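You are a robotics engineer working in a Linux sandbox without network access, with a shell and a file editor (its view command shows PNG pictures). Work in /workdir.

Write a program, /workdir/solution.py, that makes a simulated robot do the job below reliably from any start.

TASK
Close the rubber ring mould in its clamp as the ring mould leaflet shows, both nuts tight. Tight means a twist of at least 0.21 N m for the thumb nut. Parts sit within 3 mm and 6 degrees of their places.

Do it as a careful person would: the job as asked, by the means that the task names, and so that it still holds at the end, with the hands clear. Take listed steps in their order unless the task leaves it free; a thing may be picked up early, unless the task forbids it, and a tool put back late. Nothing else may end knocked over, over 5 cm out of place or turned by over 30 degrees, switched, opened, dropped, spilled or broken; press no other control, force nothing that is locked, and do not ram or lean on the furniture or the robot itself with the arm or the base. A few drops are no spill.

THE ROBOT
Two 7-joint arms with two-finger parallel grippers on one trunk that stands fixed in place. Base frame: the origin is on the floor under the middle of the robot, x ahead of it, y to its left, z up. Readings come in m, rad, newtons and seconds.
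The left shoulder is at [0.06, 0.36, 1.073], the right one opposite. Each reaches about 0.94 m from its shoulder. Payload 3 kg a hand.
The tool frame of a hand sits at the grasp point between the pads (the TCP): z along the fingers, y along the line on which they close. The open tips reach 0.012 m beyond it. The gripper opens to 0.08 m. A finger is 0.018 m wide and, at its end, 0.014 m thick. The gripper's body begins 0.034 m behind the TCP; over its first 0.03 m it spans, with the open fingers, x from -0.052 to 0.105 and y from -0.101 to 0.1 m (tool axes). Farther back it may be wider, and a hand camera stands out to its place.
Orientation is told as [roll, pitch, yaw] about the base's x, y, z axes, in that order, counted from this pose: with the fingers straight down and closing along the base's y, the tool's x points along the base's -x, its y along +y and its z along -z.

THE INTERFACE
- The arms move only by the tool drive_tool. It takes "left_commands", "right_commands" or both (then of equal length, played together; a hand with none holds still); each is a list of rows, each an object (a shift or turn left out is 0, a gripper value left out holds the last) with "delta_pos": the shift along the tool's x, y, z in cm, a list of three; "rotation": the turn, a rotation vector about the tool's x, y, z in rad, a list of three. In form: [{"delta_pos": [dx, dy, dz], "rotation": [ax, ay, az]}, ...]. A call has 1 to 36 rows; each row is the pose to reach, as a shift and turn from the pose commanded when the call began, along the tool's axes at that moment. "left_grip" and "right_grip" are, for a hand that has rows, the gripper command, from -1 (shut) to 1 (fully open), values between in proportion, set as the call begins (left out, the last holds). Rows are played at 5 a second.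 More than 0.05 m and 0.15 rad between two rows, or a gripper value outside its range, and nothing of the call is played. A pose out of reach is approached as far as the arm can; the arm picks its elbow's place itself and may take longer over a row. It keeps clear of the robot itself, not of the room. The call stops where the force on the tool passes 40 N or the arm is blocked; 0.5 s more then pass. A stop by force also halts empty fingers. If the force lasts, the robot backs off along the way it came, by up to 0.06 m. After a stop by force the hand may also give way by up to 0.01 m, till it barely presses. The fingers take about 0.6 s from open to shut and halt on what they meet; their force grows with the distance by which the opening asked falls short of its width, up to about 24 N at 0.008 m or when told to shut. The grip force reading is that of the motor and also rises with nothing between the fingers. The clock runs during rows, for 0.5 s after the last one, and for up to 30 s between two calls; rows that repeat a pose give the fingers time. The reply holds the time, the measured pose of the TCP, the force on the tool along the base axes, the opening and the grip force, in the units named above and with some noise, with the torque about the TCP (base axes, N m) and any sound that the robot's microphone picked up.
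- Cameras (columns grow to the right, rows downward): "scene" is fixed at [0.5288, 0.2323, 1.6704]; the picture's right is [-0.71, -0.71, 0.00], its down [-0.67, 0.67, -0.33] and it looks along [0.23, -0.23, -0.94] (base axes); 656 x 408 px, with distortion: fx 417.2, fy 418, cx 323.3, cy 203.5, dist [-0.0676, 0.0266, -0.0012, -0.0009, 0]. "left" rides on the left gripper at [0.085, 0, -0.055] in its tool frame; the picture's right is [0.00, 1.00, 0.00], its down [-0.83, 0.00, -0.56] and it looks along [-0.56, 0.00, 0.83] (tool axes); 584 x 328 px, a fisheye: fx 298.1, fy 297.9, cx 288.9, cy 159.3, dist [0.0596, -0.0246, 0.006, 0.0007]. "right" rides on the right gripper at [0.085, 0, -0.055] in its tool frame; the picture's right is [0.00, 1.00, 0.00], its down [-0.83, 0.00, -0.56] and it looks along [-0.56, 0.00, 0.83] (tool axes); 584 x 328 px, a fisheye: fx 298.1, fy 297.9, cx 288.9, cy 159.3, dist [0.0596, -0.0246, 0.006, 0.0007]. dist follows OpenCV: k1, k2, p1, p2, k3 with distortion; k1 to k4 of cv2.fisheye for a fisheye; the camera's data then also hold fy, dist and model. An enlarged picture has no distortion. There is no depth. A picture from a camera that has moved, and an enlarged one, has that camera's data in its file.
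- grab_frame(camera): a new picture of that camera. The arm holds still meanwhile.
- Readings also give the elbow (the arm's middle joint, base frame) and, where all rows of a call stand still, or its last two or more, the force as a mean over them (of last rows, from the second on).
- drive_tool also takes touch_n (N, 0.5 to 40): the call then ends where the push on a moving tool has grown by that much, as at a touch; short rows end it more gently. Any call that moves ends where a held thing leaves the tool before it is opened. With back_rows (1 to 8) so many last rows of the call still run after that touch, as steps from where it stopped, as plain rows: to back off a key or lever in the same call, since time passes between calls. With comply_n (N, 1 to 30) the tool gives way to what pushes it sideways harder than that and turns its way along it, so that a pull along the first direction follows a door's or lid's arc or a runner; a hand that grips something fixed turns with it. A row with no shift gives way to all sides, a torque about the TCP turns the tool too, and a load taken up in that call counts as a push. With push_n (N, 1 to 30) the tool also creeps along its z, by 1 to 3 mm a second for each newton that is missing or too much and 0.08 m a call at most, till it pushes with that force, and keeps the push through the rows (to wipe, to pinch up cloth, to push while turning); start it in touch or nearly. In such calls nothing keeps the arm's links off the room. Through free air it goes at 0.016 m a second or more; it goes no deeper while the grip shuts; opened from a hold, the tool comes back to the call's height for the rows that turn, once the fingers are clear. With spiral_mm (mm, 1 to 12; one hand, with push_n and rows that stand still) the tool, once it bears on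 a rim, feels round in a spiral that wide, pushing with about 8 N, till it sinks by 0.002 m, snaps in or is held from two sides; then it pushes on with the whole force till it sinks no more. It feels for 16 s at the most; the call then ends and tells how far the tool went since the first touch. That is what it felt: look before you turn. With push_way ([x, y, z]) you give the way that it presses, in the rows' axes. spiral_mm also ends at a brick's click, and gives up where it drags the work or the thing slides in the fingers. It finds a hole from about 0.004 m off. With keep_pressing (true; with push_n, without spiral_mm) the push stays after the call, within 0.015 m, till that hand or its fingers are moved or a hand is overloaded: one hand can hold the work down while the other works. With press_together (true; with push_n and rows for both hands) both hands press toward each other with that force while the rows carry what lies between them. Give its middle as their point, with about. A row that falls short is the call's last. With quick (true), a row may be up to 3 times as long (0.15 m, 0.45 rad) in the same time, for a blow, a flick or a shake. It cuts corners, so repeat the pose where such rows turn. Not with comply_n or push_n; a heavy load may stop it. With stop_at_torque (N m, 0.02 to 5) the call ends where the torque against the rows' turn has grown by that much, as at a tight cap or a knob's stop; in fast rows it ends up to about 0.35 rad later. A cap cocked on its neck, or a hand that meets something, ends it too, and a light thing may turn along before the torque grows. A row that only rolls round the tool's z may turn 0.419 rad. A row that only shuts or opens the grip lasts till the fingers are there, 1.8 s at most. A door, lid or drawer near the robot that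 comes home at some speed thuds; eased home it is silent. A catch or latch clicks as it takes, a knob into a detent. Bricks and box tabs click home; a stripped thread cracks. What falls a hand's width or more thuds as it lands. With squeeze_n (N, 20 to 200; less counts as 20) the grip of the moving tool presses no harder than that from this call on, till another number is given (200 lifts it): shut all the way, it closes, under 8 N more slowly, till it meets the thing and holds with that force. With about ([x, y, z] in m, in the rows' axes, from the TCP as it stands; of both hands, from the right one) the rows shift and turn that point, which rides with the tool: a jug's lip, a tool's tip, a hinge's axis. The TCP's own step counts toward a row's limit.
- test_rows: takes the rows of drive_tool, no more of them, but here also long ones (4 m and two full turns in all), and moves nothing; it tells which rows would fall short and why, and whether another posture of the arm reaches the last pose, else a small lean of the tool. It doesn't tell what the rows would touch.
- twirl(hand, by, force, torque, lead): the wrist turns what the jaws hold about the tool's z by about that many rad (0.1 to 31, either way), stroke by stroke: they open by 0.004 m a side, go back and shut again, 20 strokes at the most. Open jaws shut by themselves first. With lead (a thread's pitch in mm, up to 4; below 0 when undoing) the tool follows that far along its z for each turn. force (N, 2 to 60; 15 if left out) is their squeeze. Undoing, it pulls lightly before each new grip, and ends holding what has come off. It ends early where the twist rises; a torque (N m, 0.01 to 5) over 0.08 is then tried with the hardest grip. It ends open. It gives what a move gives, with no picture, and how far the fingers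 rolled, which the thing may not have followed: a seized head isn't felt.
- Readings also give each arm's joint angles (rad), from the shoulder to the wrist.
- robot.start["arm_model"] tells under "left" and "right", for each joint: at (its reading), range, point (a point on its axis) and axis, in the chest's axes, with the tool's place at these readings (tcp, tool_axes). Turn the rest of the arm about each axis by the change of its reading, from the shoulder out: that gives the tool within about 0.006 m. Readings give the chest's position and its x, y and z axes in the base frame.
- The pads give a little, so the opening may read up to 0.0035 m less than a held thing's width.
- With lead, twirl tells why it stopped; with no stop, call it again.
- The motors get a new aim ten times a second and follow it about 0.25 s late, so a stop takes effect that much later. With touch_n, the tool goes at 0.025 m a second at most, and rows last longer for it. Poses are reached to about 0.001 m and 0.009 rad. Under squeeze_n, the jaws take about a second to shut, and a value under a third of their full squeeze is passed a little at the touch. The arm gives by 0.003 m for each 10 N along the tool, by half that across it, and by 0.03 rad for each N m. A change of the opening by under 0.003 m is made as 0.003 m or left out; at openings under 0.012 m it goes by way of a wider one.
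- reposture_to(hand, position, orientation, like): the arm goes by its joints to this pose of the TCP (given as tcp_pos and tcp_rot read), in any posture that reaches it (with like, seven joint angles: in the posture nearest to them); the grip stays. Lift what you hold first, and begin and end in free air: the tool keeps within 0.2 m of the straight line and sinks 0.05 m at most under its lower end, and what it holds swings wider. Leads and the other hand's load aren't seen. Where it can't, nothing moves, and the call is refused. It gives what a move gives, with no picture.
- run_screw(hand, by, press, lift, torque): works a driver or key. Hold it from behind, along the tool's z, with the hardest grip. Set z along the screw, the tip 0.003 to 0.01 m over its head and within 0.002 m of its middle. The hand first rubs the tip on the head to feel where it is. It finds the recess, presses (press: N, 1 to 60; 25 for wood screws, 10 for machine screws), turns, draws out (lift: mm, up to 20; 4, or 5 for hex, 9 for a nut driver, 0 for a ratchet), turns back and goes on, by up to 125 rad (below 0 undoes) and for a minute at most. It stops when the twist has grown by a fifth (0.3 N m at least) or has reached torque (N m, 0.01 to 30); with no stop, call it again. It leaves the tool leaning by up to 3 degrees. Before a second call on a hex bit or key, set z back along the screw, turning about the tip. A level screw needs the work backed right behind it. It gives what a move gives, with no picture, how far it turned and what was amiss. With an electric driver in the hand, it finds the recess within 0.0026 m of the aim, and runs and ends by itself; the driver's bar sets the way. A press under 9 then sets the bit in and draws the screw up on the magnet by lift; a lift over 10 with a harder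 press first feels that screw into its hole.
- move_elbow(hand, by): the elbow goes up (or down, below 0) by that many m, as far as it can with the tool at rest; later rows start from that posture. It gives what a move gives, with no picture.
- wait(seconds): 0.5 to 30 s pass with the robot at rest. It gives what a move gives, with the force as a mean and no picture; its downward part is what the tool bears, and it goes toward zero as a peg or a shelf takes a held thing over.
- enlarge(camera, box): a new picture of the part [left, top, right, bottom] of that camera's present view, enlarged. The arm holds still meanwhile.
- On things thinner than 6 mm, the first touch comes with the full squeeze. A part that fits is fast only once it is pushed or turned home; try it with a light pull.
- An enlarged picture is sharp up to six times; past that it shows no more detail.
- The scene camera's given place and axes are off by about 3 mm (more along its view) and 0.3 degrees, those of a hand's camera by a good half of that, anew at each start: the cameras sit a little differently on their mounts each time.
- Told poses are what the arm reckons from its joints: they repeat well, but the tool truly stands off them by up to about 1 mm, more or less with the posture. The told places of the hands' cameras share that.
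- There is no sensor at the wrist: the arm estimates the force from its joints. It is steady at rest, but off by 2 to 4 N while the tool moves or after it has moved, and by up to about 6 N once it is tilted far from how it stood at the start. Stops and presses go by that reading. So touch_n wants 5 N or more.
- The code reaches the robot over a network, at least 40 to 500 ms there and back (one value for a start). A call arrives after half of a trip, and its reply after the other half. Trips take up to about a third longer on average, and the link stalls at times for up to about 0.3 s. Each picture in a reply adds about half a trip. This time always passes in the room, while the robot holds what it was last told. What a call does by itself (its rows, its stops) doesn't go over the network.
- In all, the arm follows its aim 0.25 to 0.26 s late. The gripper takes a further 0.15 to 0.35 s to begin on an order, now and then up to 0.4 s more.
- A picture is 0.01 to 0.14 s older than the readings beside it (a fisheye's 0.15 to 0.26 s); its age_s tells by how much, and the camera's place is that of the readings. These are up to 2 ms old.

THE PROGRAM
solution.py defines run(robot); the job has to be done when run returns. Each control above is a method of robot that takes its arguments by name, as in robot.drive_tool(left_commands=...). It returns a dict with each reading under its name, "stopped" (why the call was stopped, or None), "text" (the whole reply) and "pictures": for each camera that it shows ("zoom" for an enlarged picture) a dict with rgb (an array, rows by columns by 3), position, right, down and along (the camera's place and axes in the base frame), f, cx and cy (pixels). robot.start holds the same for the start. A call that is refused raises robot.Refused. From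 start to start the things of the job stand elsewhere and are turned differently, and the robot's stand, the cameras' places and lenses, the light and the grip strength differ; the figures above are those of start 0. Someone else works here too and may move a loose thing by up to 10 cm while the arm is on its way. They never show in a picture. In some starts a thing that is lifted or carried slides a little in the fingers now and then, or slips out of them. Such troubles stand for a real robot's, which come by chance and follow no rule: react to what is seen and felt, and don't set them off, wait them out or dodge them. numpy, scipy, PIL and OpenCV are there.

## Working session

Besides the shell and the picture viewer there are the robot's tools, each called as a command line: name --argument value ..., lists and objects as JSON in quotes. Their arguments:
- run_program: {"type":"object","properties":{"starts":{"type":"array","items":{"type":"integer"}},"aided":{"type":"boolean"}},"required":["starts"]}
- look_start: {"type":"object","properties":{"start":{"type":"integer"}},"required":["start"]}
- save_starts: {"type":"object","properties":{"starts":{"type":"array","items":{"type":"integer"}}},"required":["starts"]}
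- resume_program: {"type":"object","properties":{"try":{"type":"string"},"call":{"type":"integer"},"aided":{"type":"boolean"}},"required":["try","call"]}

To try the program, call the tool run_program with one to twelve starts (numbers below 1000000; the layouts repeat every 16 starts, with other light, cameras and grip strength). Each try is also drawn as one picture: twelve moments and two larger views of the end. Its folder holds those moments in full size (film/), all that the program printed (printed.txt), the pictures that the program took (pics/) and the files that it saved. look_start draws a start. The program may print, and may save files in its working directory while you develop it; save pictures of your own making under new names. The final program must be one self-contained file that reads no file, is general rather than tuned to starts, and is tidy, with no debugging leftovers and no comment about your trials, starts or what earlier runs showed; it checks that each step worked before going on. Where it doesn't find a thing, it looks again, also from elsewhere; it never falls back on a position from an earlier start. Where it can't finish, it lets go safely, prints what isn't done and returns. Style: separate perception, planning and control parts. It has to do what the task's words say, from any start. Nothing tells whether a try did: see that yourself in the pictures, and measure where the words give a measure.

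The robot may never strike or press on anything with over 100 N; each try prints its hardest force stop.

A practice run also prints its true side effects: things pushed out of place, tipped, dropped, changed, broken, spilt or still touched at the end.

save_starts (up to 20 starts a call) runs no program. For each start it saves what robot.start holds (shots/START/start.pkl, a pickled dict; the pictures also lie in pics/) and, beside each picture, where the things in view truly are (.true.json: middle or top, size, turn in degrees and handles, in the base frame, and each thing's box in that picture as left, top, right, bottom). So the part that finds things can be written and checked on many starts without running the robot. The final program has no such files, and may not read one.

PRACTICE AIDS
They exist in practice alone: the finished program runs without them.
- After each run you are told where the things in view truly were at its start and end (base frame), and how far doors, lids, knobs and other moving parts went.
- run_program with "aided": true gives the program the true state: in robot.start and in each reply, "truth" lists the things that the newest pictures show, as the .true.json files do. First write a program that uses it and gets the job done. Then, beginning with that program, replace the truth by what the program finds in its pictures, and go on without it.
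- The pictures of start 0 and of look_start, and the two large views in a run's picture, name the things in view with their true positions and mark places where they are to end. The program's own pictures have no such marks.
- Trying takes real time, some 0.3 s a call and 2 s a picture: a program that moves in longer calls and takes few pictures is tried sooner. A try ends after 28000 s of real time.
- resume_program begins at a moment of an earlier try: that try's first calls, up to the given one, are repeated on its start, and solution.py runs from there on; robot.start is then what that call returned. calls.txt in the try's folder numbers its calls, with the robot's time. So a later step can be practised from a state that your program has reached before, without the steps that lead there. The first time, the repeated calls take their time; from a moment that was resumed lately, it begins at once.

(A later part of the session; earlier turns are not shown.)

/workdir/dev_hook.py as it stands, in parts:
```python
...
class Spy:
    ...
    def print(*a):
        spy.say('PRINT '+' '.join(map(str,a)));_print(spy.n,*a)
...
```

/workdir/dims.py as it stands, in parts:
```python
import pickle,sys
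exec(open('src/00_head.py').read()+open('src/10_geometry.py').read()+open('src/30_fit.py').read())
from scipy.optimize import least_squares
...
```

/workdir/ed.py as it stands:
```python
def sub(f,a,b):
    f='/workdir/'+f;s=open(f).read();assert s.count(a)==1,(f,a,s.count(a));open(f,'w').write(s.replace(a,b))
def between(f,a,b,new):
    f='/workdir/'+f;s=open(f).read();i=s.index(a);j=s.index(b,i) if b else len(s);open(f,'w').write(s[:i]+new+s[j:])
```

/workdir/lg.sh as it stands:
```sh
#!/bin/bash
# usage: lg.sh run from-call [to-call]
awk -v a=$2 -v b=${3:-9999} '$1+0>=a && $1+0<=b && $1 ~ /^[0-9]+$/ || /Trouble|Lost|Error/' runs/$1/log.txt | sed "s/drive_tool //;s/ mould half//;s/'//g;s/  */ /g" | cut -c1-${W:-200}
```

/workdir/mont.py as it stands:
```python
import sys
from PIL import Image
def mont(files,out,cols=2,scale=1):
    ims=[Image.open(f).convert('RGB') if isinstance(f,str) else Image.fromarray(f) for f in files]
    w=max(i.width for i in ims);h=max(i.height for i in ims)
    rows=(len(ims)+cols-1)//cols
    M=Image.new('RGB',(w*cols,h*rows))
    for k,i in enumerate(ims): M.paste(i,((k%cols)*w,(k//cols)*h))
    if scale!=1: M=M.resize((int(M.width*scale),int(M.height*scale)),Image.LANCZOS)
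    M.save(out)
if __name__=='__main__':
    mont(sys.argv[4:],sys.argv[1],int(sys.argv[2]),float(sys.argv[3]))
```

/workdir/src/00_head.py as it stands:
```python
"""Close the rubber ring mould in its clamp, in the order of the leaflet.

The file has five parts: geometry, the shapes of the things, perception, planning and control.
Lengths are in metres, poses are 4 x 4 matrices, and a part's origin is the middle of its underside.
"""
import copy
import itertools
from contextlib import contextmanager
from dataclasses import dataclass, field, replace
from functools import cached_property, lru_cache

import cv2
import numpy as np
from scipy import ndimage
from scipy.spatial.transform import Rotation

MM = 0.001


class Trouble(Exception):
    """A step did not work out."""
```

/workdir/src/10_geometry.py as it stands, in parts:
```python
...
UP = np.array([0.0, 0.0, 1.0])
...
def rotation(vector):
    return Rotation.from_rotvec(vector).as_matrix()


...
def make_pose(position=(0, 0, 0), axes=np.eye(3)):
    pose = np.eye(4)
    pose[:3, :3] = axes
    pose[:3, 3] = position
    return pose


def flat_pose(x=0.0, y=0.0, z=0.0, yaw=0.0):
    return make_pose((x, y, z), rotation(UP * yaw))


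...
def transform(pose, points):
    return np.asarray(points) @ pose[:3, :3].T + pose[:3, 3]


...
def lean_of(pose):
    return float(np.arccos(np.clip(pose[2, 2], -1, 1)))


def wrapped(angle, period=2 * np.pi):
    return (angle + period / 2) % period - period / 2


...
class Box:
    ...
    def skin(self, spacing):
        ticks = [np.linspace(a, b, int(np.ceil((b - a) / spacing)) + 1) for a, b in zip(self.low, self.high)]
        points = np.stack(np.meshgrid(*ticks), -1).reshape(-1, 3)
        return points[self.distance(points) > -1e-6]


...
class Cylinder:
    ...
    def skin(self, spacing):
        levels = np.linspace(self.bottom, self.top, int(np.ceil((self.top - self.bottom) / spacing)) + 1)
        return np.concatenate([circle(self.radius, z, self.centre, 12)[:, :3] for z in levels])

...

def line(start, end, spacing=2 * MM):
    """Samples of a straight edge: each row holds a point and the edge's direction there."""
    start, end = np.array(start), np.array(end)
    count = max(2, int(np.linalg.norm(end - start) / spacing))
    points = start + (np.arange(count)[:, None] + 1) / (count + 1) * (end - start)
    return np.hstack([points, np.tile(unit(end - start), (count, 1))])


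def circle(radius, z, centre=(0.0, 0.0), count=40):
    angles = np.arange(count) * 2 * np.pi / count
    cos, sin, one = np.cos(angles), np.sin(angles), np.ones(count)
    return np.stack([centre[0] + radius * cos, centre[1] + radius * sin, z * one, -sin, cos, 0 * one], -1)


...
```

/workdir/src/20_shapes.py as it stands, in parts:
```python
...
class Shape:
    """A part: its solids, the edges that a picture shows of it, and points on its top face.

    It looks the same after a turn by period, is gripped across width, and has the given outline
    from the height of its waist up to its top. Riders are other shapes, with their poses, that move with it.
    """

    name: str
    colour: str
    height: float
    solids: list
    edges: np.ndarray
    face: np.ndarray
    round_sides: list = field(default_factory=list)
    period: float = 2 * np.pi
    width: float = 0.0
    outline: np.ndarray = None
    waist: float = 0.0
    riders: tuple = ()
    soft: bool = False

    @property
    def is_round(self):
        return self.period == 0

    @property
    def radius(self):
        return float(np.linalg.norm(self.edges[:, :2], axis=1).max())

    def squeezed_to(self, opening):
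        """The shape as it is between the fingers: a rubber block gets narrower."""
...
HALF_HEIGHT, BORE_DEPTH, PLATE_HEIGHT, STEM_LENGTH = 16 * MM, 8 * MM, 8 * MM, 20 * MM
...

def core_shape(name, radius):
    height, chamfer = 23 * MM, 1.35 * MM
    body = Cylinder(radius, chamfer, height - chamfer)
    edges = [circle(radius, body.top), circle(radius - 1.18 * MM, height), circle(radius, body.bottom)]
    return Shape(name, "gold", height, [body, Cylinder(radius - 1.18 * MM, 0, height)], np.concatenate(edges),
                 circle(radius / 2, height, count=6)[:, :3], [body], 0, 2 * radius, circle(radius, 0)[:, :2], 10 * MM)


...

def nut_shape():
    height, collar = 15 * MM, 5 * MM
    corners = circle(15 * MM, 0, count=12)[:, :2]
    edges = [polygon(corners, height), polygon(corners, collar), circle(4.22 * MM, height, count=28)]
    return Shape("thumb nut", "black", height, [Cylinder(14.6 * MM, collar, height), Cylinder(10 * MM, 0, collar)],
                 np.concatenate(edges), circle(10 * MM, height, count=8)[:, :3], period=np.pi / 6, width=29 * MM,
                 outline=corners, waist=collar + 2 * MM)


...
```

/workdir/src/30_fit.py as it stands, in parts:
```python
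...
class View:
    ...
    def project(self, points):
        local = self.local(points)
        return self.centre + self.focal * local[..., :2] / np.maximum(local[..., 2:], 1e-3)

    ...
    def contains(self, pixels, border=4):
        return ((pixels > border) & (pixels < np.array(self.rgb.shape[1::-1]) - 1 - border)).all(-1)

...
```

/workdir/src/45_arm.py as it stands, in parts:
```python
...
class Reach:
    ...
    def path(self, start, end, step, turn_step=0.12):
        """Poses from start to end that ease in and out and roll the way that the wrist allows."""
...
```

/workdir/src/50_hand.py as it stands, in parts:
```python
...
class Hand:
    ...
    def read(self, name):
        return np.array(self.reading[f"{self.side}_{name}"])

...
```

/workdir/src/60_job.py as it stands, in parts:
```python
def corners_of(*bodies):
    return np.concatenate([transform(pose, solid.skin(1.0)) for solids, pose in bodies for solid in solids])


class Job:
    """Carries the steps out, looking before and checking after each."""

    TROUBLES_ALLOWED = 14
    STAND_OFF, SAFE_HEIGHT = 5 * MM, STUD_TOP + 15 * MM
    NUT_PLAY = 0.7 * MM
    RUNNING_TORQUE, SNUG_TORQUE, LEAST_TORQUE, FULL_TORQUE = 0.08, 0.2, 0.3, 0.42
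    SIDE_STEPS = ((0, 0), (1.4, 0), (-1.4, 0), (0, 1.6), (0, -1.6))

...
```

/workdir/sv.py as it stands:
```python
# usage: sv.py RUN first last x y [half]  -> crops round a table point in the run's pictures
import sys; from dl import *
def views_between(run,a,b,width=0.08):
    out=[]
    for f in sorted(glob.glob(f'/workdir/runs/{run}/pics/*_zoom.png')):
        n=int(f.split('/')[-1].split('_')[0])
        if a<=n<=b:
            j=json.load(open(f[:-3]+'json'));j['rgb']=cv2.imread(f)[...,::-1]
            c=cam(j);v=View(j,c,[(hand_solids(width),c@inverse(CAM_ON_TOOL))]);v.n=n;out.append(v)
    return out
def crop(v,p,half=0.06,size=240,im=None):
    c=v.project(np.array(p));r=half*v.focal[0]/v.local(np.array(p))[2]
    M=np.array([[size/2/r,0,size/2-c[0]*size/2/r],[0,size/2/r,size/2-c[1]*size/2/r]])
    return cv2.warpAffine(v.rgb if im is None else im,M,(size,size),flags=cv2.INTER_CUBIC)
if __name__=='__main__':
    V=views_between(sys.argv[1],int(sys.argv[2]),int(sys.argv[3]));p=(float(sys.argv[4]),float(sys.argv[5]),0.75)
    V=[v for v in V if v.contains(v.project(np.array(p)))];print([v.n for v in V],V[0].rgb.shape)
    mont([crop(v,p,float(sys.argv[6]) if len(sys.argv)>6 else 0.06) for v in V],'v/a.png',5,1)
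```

```bash
cd /workdir && for r in 32 33 41 43 44; do echo == $r; awk '/carry_out yellow.*host=clamp/{f=1} f&&/MEAS/{print} f&&/let_go/{exit}' runs/022_start$r/log.txt | cut -c1-130; done; nproc; cat /tmp/a.py; cat /tmp/b.py; cat /tmp/p.py
```

```text
== 32
 71   198     MEAS slid=[ 0.  -0.6 -0.9] off=[-0.1  0.1 19.9] r=[-0.2 -0.2  0.2]
 75   204     MEAS slid=[0.1 0.  0.3] off=[ 1.  -0.9  0.5] r=[ 1.  -0.5 -0.4]
== 33
152   369     MEAS slid=[ 0.4  0.2 -0.1] off=[ 0.1 -0.1 20.2] r=[-0.1 -0.3 -0. ]
156   374     MEAS slid=[-0.2 -0.2  0.1] off=[ 0.9 -0.9  1.3] r=[-0.1  0.3 -0.1]
== 41
 72   174     MEAS slid=[0.2 0.  0.2] off=[-0.1 -0.1 15. ] r=[0.1 0.4 0.1]
== 43
 72   182     MEAS slid=[0.  0.  0.5] off=[-0.   0.6 20.8] r=[ 0.1 -0.1  0.3]
 77   189     MEAS slid=[ 0.1  0.3 -0.1] off=[-0.2  0.3  0.7] r=[-0.2  0.  -0.1]
== 44
 51   115     MEAS slid=[-0.1 -1.3 -3.2] off=[-0.1 -1.8 16.7] r=[-7.1 -0.1 -0.2]
 56   121     MEAS slid=[-0.1  0.5  0.2] off=[0.2 0.9 3.8] r=[3.2 0.2 0.1]
 63   128     MEAS slid=[-0.1 -0.5 -0.1] off=[ 0.1 -2.   5.6] r=[-0.6  0.  -0.4]
 70   136     MEAS slid=[-0.1  0.6  0.5] off=[0.3 2.3 4.4] r=[2.1 0.1 0.5]
 76   142     MEAS slid=[-0.1  0.3  0.2] off=[1.6 0.9 4.8] r=[1.9 0.2 0.3]
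 84   151     MEAS slid=[-0.2  0.3 -0.2] off=[-1.   0.3  3.9] r=[2.7 0.1 0.2]
112   213     MEAS slid=[-0.3 -0.6 -0.1] off=[ 0.2 -1.  19.9] r=[-2.  -0.4  0.2]
116   217     MEAS slid=[-0.2 -0.1  0.1] off=[0.5 0.9 4.9] r=[1.3 0.2 0.5]
123   225     MEAS slid=[ 0.   0.2 -0.1] off=[ 0.4 -1.6  5.5] r=[-0.9  0.1 -0.3]
130   232     MEAS slid=[0.2 0.3 0.2] off=[0.6 2.3 4.8] r=[1.4 0.2 0.3]
136   239     MEAS slid=[ 0.1 -0.1  0.3] off=[1.7 0.2 1. ] r=[ 0.5  0.  -0.1]
2
import sys; sys.path.insert(0,'/workdir')
from dl import *
L=[];SC={}
for s in range(int(sys.argv[1]),int(sys.argv[2])):
    T=truth(s);V=views_of(survey_log(s));t0=time.time()
    sc=Scene();m=sc.survey(V)
    e=[min(np.linalg.norm(b[:2,3]-t.pose[:2,3]) for a,b in T if a is t.shape)*1e3 if t.pose is not None else -1 for t in [sc.clamp]+sc.parts]
    print(s,[t.name for t in m],round(sc.table*1e3),np.round(e),round(time.time()-t0,1))
    im=np.zeros(Grid.SHAPE+(3,),np.uint8);im[sc.bare]=(40,70,140);im[sc.clutter>0]=np.stack([100+sc.clutter*550,60+0*sc.clutter,0*sc.clutter],-1)[sc.clutter>0]
    for so,p in sc.bodies():
        for x in so: Grid.paint(im,transform(p,x.skin(.03)),(230,230,230))
    L.append(im[50:470,130:620]);pickle.dump((sc.table,sc.clutter,sc.bare),open(f'/tmp/sc{s}.pkl','wb'))
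mont(L,f'v/m{sys.argv[1]}.png',4,1)
import sys; sys.path.insert(0,'/workdir')
from sv import *
V=views_between('022_start43',0,13)
sc=Scene();print([t.name for t in sc.survey(V)],sc.table)
for sh in (STOUT,SLIM,BUSH):
    for g,score in outline_matches(V,sh,sc.table,True,['gold']):
        p,s=fit_view_by_view(V,sh,g,());print(sh.name,g[:2,3]*1e3,round(score,2),p[:3,3]*1e3,round(s,2),brass_top_agrees(V,sh,p))
print([(t.name,t.pose[:2,3]*1e3) for t in sc.parts if t.pose is not None])
bare = np.fmax.reduce([view.from_above(view.colours["table"], sc.table) for view in V]) > 0.5
off_paper = ~wide_parts(~bare);print(off_paper[Grid.cells(np.array([.571,.056]))])
import sys; sys.path.insert(0,'/workdir')
from dl import *
def scene_of(s):
    T=truth(s);sc=Scene();_,sc.clutter,sc.bare=pickle.load(open(f'/tmp/sc{s}.pkl','rb'));sc.table=.74
    for t in [sc.clamp]+sc.parts:
        k=[i for i,(a,b) in enumerate(T) if a is t.shape][0];t.pose=T.pop(k)[1]
    d=pickle.load(open(f'shots/{s}/start.pkl','rb'))
    return sc,Planner(sc,{k:Reach(d['arm_model'][k],np.array(d['chest position'])) for k in('left','right')})
def fmt(m):
    t=m.thing.pose@m.grip
    return f"{m.thing.name[:3]}:{m.side[0]}{'' if m.place.host else '>'+str((m.place.pose[:2,3]-m.thing.position[:2]).round(2))+str(round(wrapped(yaw_of(m.place.pose)-yaw_of(m.thing.pose)),1))}{'t%.2f'%(np.pi-lean_of(t)) if np.pi-lean_of(t)>.01 else ''} {m.cost:.1f}"
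if __name__=='__main__':
  for s in range(int(sys.argv[1]),int(sys.argv[2])):
    sc,P=scene_of(s);t0=time.time();o=[]
    try:
        m=P.clamp_move()
        if m: o.append(fmt(m));sc.clamp.pose=m.place.pose
        while len(sc.mounted)<8 and len(o)<16:
            m=P.next_move()
            if isinstance(m,Drag): o.append(f'DRAG {m.thing.name} {m.side} {m.shift} t{np.pi-lean_of(m.start):.2f} {m.cost:.1f}');m.thing.pose=shifted(m.thing.pose,m.shift);continue
            o.append(fmt(m));m.thing.pose=m.place.pose
            if m.place.host: sc.mounted.append(m.thing)
    except Trouble as e: o.append(str(e))
    print(s,' | '.join(o),round(time.time()-t0,1))
```

```bash
cd /workdir && W=260 ./lg.sh 022_start43 57 61 | grep -v " fit "; cat dl.py; grep -n "" runs/022_start43/calls.txt | sed -n 55,63p | cut -c1-300; ls runs/022_start43 runs/022_start43/film | head -40
```

```text
 57 150 MEAS slid=[ 0.4 -0.7 -0.1] off=[ 0.6 -1.2 15.5] r=[-1.4 -0.7 -0.1]
 57 150 push_home 
 58 152 r n=3 {} p=[543.3 -78.9 776.4] F=[-0.2 0.1 -0.5] Mz=-0.03 w=14.9 j3=0.43 j7=0.85 ez=1.29 | 
 59 154 r n=2 {touch_n: 7.0} p=[543.3 -78.7 774. ] F=[ 0.5 -0.6 0.8] Mz=-0.01 w=14.9 j3=0.42 j7=0.85 ez=1.29 | stopped in row 2 (right hand): TOUCH
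 59 154 let_go 
 60 155 r n=1 {right_grip: -0.4} p=[543.3 -78.7 774. ] F=[ 0.8 -0.5 0. ] Mz=0.00 w=23.9 j3=0.42 j7=0.85 ez=1.29 | 
 61 158 r n=8 {} p=[543.3 -78.5 818.9] F=[-0.9 0.2 -0.2] Mz=-0.08 w=23.9 j3=0.49 j7=0.80 ez=1.31 | 
 61 158 carry_out yellow left cost=2.8 host=clamp tilt=0.00
import pickle,sys,glob,json,time
for f in sorted(glob.glob('/workdir/src/[0-4]*.py')): exec(compile(open(f).read(),f,'exec'))
from mont import mont
np.set_printoptions(precision=2,suppress=True,linewidth=170)
def cam(p):
    A=np.array([p['right'],p['down'],p['along']]).T; U,_,V=np.linalg.svd(A); return make_pose(p['position'],U@V)
def draw(v,sh,pose,oth=(),im=None,col=(255,0,0)):
    im=v.rgb.copy() if im is None else im;e=visible_edges(v,sh,pose,oth)
    for p in v.project(transform(pose,e[:,:3])): cv2.circle(im,(int(p[0]*8),int(p[1]*8)),7,col,-1,cv2.LINE_AA,3)
    return im
NAMES={'yellow mould half':YELLOW,'pink mould half':PINK,'pressure plate':PLATE,'mould clamp':CLAMP,'slim brass core':SLIM,'stout brass core':STOUT,'brass sprue bush':BUSH,'thumb nut':NUT}
def truth(s):
    T={}
    for c in('scene','left','right'):
        for t in json.load(open(f'/workdir/shots/{s%16}/pics/000_{c}.true.json'))['things']: T[(t['name'],tuple(t['centre']))]=t
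    return [(NAMES[t['name']],flat_pose(*t['centre'][:2],.74,np.radians(t['yaw']))) for t in T.values() if t['name'] in NAMES]

def survey_log(s):
    return pickle.load(open(glob.glob(f'/workdir/runs/00[89]_start{16+s}/log.pkl')[0],'rb'))[0]
def views_of(log): return [View(e['pic'],cam(e['pic']),[(hand_solids(e['width']),e['tool'])]) for e in log]
CAM_ON_TOOL=make_pose((0.085,0,-0.055),Rotation.from_matrix(np.array([[0,1,0],[-.829,0,-.559],[-.559,0,.829]]).T).as_matrix())
def run_views(run,width=0.08):
    out=[]
    for f in sorted(glob.glob(f'/workdir/runs/{run}/pics/*_zoom.png')):
        j=json.load(open(f[:-3]+'json'));j['rgb']=cv2.imread(f)[...,::-1]
        c=cam(j);out.append(View(j,c,[(hand_solids(width),c@inverse(CAM_ON_TOOL))]))
    return out
55:55 147.5 s drive_tool
56:56 149.6 s drive_tool
57:57 150.0 s enlarge
58:58 152.1 s drive_tool
59:59 153.5 s drive_tool
60:60 155.4 s drive_tool
61:61 157.9 s drive_tool
62:62 162.3 s drive_tool
63:63 167.5 s drive_tool
runs/022_start43:
calls.txt
film
film.png
fits.pkl
log.txt
pics
printed.txt
solution.py
states.z

runs/022_start43/film:
00_0s.png
01_79s.png
02_137s.png
03_217s.png
04_343s.png
05_622s.png
06_1149s.png
07_1421s.png
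08_1760s.png
09_2167s.png
10_2678s.png
11_3134s.png
```

```bash
cd /workdir && cat fv.py mont.py ed.py; python - <<'E'
import sys; sys.path.insert(0,'/workdir')
from sv import *
A=views_between('022_start40',87,140);print([v.n for v in A],A[0].rgb.shape)
B=views_between('022_start43',100,900);print([v.n for v in B])
E
```

```text
import sys,pickle,cv2,numpy as np,glob
from mont import mont
def pic(e,raw=False):
    im=cv2.imdecode(e['jpg'],1).copy()
    if not raw:
        for p in e['px']: cv2.circle(im,(int(p[0]*8),int(p[1]*8)),8,(255,0,0),-1,cv2.LINE_AA,3)
    cv2.putText(im,f"{e['n']} {e['name']} {e['s']:.2f}",(5,18),0,.6,(255,255,255),2);return im
if __name__=='__main__':
    L=[]
    for a in sys.argv[1:]:
        run,ns=a.split(':');F=pickle.load(open(glob.glob(f'runs/{run}*/fits.pkl')[0] if '_' not in run else f'runs/{run}/fits.pkl','rb'))
        for n in ns.split(','):
            raw=n.endswith('r');n=n.rstrip('r');n,k=(n.split('.')+['0'])[:2]
            L.append(pic([e for e in F if e['n']==int(n)][int(k)],raw))
    mont(L,'v/a.png',min(3,len(L)),1 if len(L)<7 else .8)
import sys
from PIL import Image
def mont(files,out,cols=2,scale=1):
    ims=[Image.open(f).convert('RGB') if isinstance(f,str) else Image.fromarray(f) for f in files]
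    w=max(i.width for i in ims);h=max(i.height for i in ims)
    rows=(len(ims)+cols-1)//cols
    M=Image.new('RGB',(w*cols,h*rows))
    for k,i in enumerate(ims): M.paste(i,((k%cols)*w,(k//cols)*h))
    if scale!=1: M=M.resize((int(M.width*scale),int(M.height*scale)),Image.LANCZOS)
    M.save(out)
if __name__=='__main__':
    mont(sys.argv[4:],sys.argv[1],int(sys.argv[2]),float(sys.argv[3]))
def sub(f,a,b):
    f='/workdir/'+f;s=open(f).read();assert s.count(a)==1,(f,a,s.count(a));open(f,'w').write(s.replace(a,b))
def between(f,a,b,new):
    f='/workdir/'+f;s=open(f).read();i=s.index(a);j=s.index(b,i) if b else len(s);open(f,'w').write(s[:i]+new+s[j:])
[93, 97, 99, 109, 111, 115, 117, 120, 126, 128, 131, 134, 138, 140] (584, 584, 3)
[103, 105, 112, 114, 121, 126, 132, 134, 137, 140, 143, 146, 148, 151, 154, 156, 160, 168, 170, 175, 180, 182, 188, 191, 197, 199, 203, 206, 214, 216, 221, 225, 227, 236, 238, 242, 246, 249, 256, 258, 262, 267, 271, 283, 286, 296, 304, 311, 317, 326, 332, 340, 348, 354, 361, 363, 365, 368, 370, 373, 375, 377, 380, 382, 385, 387, 390, 397, 406, 416, 423, 431, 434, 436, 439, 441, 444, 446, 448, 451, 453, 455, 458, 460, 468, 474, 481, 487, 493, 501, 507, 513, 515, 517, 521, 523, 526, 528, 530, 534, 536, 538, 540, 542, 548, 556, 563, 570, 578, 584, 587, 589, 592, 594, 597, 599, 602, 605, 607, 609, 611, 613, 619, 625, 633, 640, 646, 656, 664, 666, 668, 671, 673, 676, 678, 680, 683, 685, 687, 689, 691, 700, 706, 715, 722, 728, 736, 742, 749, 751, 753, 756, 758, 762, 764, 766, 769, 771, 773, 776, 778, 781, 783, 786, 788, 790, 793, 795, 797, 800, 802, 805, 807, 811, 813, 815, 818, 820, 822, 825, 827, 830, 832, 835, 837, 839, 842, 844, 846, 849, 851, 854, 856, 859, 861, 863, 868, 870, 872, 875, 877, 880, 882, 885, 887, 889, 892, 894, 896, 899]
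```

```bash
cd /workdir && python - <<'E'
import sys; sys.path.insert(0,'/workdir')
from sv import *
A=views_between('022_start40',87,140)
p=np.array([.487,-.073,.75])
L=[crop(v,p,.04,220) for v in A if v.contains(v.project(p))][:5]
B=views_between('022_start43',56,400)
print(open('runs/022_start43/log.txt').read().count('bush'))
p=np.array([.543,-.079,.75])
B=[v for v in B if v.contains(v.project(p),20)];print([v.n for v in B])
L+=[crop(v,p,.06,220) for v in B][:10]
mont(L,'v/a.png',5,1)
E
tail -c 1500 runs/022_start43/printed.txt
```

```text
59
[62, 74, 112, 114, 126, 132, 134, 137, 146, 148, 156, 283, 317, 326, 363, 365, 368, 375, 377, 385, 387, 397]
101 Set back: the slim core cannot be brought to its place.
312 Set back: a nut has jammed above the plate.
378 Set back: a nut has jammed above the plate.
457 Set back: a nut has jammed above the plate.
525 Set back: a nut has jammed above the plate.
602 Set back: a nut has jammed above the plate.
685 Set back: the sprue bush cannot be brought to its place.
708 Set back: the sprue bush cannot be brought to its place.
732 Set back: the sprue bush cannot be brought to its place.
756 Set back: the sprue bush cannot be brought to its place.
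780 Set back: the sprue bush cannot be brought to its place.
805 Set back: the sprue bush cannot be brought to its place.
829 Set back: the sprue bush cannot be brought to its place.
853 Set back: the sprue bush cannot be brought to its place.
854 Not done: the sprue bush is not in its place.
```

View /workdir/v/a.png

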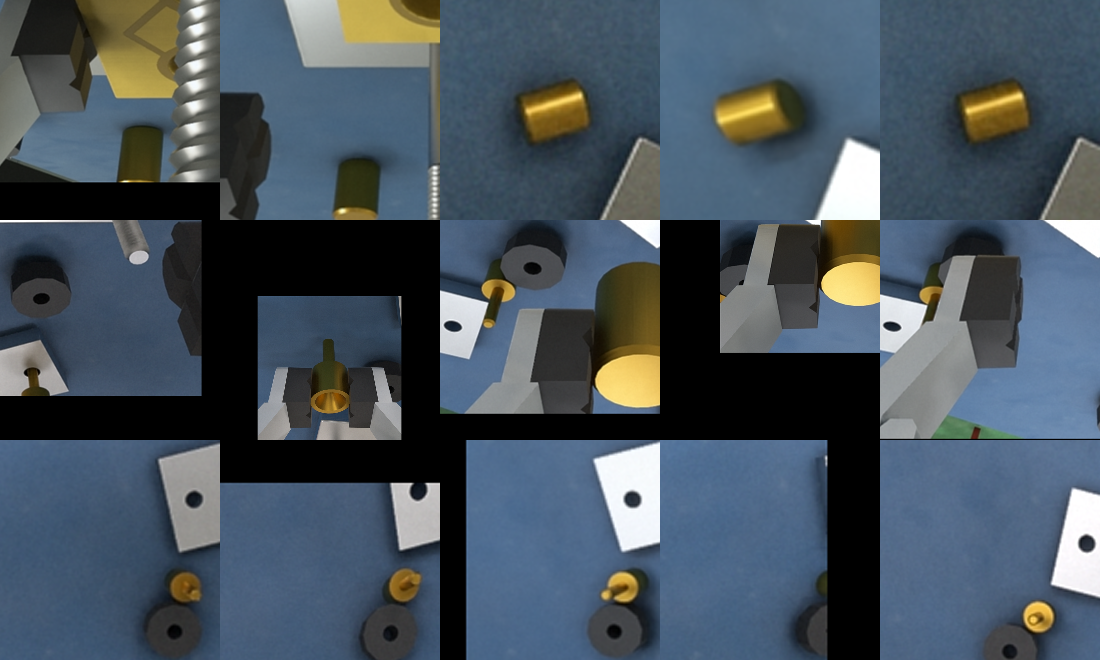

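```bash
cd /workdir && awk '/carry_out pink.*host=yellow/{f=1} f&&(/MEAS|PRINT|carry_out|push_n/){print} f&&/let_go/{exit}' runs/022_start41/log.txt | sed -E 's/drive_tool //;s/Mz=.*//' | cut -c1-140; for r in 32 33 43 44; do echo == $r; awk '/carry_out pink.*host=yellow/{f=1} f&&/MEAS/{print} f&&/let_go/{exit}' runs/022_start$r/log.txt | cut -c1-130; done; for r in 32 33 41 44; do echo == $r; awk '/carry_out sprue.*host=pink/{f=1} f&&/MEAS/{print} f&&/let_go/{exit}' runs/022_start$r/log.txt | cut -c1-130; done
```

```text
145   278 carry_out pink mould half left cost=0.8 host=yellow mould half tilt=0.00
155   300     MEAS slid=[-0.  -0.2 -0.2] off=[-0.4 -0.3 29.9] r=[-0.   0.  -0.4]
158   304   l n=5 {'push_n': 12.0} p=[726.1  62.1 795.5] F=[-3.7  2.2 10.1] 
159   304     MEAS slid=[-0.2 -0.1 -0.1] off=[ 0.5 -0.7 13.3] r=[-0.4 -0.1 -0.7]
164   311   l n=5 {'push_n': 12.0} p=[726.1  61.5 795.5] F=[-1.7  2.9 11.1] 
165   311     MEAS slid=[-0.   0.2  0.2] off=[ 0.4 -1.2 13.7] r=[-0.2 -0.1  0.2]
170   318   l n=5 {'push_n': 12.0} p=[726.2  63.  795.7] F=[-5.2  0.7 12.6] 
171   318     MEAS slid=[0.2 0.1 0.2] off=[ 0.7  0.5 14. ] r=[-0.6 -0.   0.3]
177   326   l n=5 {'push_n': 12.0} p=[727.3  62.7 796.6] F=[-4.2  0.9 10.9] 
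178   326     MEAS slid=[ 0.1 -0.  -0.1] off=[ 1.8  0.1 14.8] r=[-0.2  0.  -0.1]
183   333   l n=5 {'push_n': 12.0} p=[725.6  61.9 795.4] F=[-2.5  4.3 10.2] 
184   333     MEAS slid=[-0.3  2.9  2. ] off=[-0.2  2.3 15.5] r=[ 0.8 -0.2 -0.4]
186   336 PRINT Set back: the pink mould half does not go home.
201   373 carry_out pink mould half left cost=0.8 host=yellow mould half tilt=0.00
212   398     MEAS slid=[ 0.  -0.2 -0.2] off=[ 0.1 -0.5 29.4] r=[-0.2 -0.1 -0.3]
215   402   l n=5 {'push_n': 12.0} p=[725.8  62.6 782.4] F=[-5.2  2.6 16.3] 
216   402     MEAS slid=[-0.2  2.4  1.6] off=[1.  2.5 1.3] r=[ 1.  -0.1  0.2]
== 32
126   305     MEAS slid=[-0.2  0.1  0.1] off=[-0.7 -0.  30.8] r=[-0.4  0.4 -0.2]
130   311     MEAS slid=[ 0.3 -0.2  0.9] off=[ 0.6 -0.6 -0.4] r=[-0.3 -0.  -0.1]
== 33
239   528     MEAS slid=[0.  0.1 0.7] off=[-0.2 -0.6 29.9] r=[-0.1  0.1 -0.1]
243   533     MEAS slid=[-0.5 -0.2  0.8] off=[-0.4  0.1 -0.1] r=[-0.1  0.1 -0. ]
== 43
158   363     MEAS slid=[-0.2  0.1 -0. ] off=[-0.6 -0.6 30.1] r=[-0.5  0.1  0.1]
164   372     MEAS slid=[-1.  -0.3 -4.5] off=[-0.6  0.2  8.9] r=[-0.5  0.1  0.1]
166   374     MEAS slid=[ 0.7 -2.1  5.7] off=[-0.3 -1.   0.5] r=[-1.   0.3  0.5]
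== 44
189   315     MEAS slid=[ 0.  -0.3 -5.4] off=[-0.3  0.5 24.5] r=[-0.6 -0.1  0.3]
193   319     MEAS slid=[-0.  -0.2 -0. ] off=[-0.3 -0.5  0.1] r=[-0.1  0.1  0.3]
== 32
285  1145     MEAS slid=[-0.5  0.   0.2] off=[-0.7  0.  35.1] r=[0.2 0.3 0. ]
289  1152     MEAS slid=[-5.7 -1.   2.3] off=[-4.8  0.   1. ] r=[-0.1  1.3 -0.4]
== 33
404  1323     MEAS slid=[-0.4 -0.3  0.3] off=[-0.1  0.1 35.4] r=[-0.8 -0.2  0.2]
408  1329     MEAS slid=[ 0.2  0.1 -0.1] off=[ 0.6 -0.9 -0.8] r=[ 0.1 -0.  -0.1]
== 41
376  1241     MEAS slid=[-0.4  0.6 -0.2] off=[ 0.1  0.3 34.1] r=[ 0.9 -0.5 -0.3]
381  1248     MEAS slid=[-0.3 -0.1  0.2] off=[ 0.5 -1.1  5.6] r=[ 0.1  0.3 -1. ]
383  1259     MEAS slid=[ 0.3 -0.1  1. ] off=[-1.7 -1.2  3.7] r=[ 0.3 -0.8 -1.2]
385  1262     MEAS slid=[-0.8  0.1 -0.3] off=[-0.9 -1.4  1.3] r=[ 0.2  0.5 -0.6]
== 44
332  1057     MEAS slid=[ 0.4 -0.2 -0.3] off=[ 0.1 -0.3 35.4] r=[-1.1 -0.3  0.1]
337  1063     MEAS slid=[-0.4 -0.   0.7] off=[0.2 0.1 5.4] r=[-0.1 -0.  -0.3]
339  1080     MEAS slid=[ 0.2  0.2 -0.5] off=[-0.1  0.4  0.1] r=[-0.2  0.3 -0.2]
```

```bash
cd /workdir && cp -r src /tmp/src_022 && python - <<'E'
from ed import *
# ---- geometry
sub('src/10_geometry.py','''def wrapped(angle''','''def is_upright(pose):
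    return lean_of(pose) < 0.5


def heading_of(direction):
    return float(np.arctan2(direction[1], direction[0]))


def wrapped(angle''')
sub('src/10_geometry.py','''def line(start, end''','''def corners_of(*bodies):
    return np.concatenate([transform(pose, solid.skin(1.0)) for solids, pose in bodies for solid in solids])


def line(start, end''')
between('src/60_job.py','def corners_of','class Job','')
sub('src/00_head.py','from contextlib import contextmanager','from contextlib import contextmanager, suppress')
# ---- shapes
sub('src/20_shapes.py','''    from the height of its waist up to its top. Riders are other shapes, with their poses, that move with it.
''','''    from the height of its waist up to its top. Riders are other shapes, with their poses, that move with it.
    Rests are the poses in which it lies on the table when it has toppled.
''')
sub('src/20_shapes.py','''    soft: bool = False

''','''    soft: bool = False
    rests: tuple = ()

''')
between('src/20_shapes.py','def core_shape','def nut_shape','''def turned_over(quarters, middle, lift):
    """The pose of a round part turned over about the point so high on its axis, which then lies at lift."""
    return make_pose(UP * lift, rotation([0, quarters * np.pi / 2, 0])) @ flat_pose(z=-middle)


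def core_shape(name, radius):
    height, chamfer = 23 * MM, 1.35 * MM
    body, ends = Cylinder(radius, chamfer, height - chamfer), Cylinder(radius - 1.18 * MM, 0, height)
    edges = [circle(solid.radius, z) for solid in (body, ends) for z in (solid.top, solid.bottom)]
    return Shape(name, "gold", height, [body, ends], np.concatenate(edges), [body], 0, 2 * radius,
                 circle(radius, 0)[:, :2], 10 * MM, rests=(turned_over(1, height / 2, radius),))


def bush_shape():
    height = 34 * MM
    head, stem = Cylinder(8 * MM, STEM_LENGTH, height), Cylinder(2.8 * MM, 0, STEM_LENGTH)
    edges = [circle(8 * MM, height), circle(6.14 * MM, height), circle(8 * MM, STEM_LENGTH), circle(2.8 * MM, 0, count=16)]
    return Shape("sprue bush", "gold", height, [head, stem], np.concatenate(edges), [head, stem], 0, 16 * MM,
                 circle(8 * MM, 0)[:, :2], 24 * MM, rests=(turned_over(1, 27 * MM, 8 * MM), turned_over(2, 27 * MM, 7 * MM)))


''')
E
grep -n "\.face\b\|face_points\|levelled\|\.radius\b" src/*.py dev_hook.py | cut -c1-160
```

```text
src/10_geometry.py:121:        beyond = np.stack([np.linalg.norm(points[..., :2] - self.centre, axis=-1) - self.radius,
src/10_geometry.py:129:        inside = nearest ** 2 - (start @ start - (self.radius + margin) ** 2) / square
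src/10_geometry.py:136:        return Cylinder(self.radius + margin, self.bottom - margin, self.top + margin, self.centre)
src/10_geometry.py:140:        return np.concatenate([circle(self.radius, z, self.centre, 12)[:, :3] for z in levels])
src/10_geometry.py:145:        spread = np.arccos(min(self.radius / max(np.linalg.norm(towards), 1e-9), 1.0))
src/10_geometry.py:147:        feet = self.centre + self.radius * np.stack([np.cos(angles), np.sin(angles)], -1)
src/20_shapes.py:57:def face_points(xs, ys, z):
src/20_shapes.py:68:                 np.concatenate(edges), face_points((-68, -45, -20, 20, 45, 68), (-39, 39), BASE_TOP),
src/20_shapes.py:79:                 face_points((-31, -16, 16, 31), (-20, 20), HALF_HEIGHT), width=50 * MM, outline=corners, waist=3 * MM, soft=True)
src/20_shapes.py:87:                 np.concatenate(edges), face_points((-64, -40, -18, 18, 40, 64), (-19, 19), PLATE_HEIGHT),
src/20_shapes.py:99:    edges = [circle(solid.radius, z) for solid in (body, ends) for z in (solid.top, solid.bottom)]
src/35_find.py:9:def levelled(pose):
src/38_scene.py:176:        pose, support = fit_pose(views, self.stack_shape(), self.clamp.pose, leeway, others, levelled(self.clamp.pose), reach)
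src/38_scene.py:184:                pose, support = fit_pose(views, thing.shape, levelled(thing.pose), leeway_for(thing.shape, IN_STACK), others, reach=1.5 * MM
```

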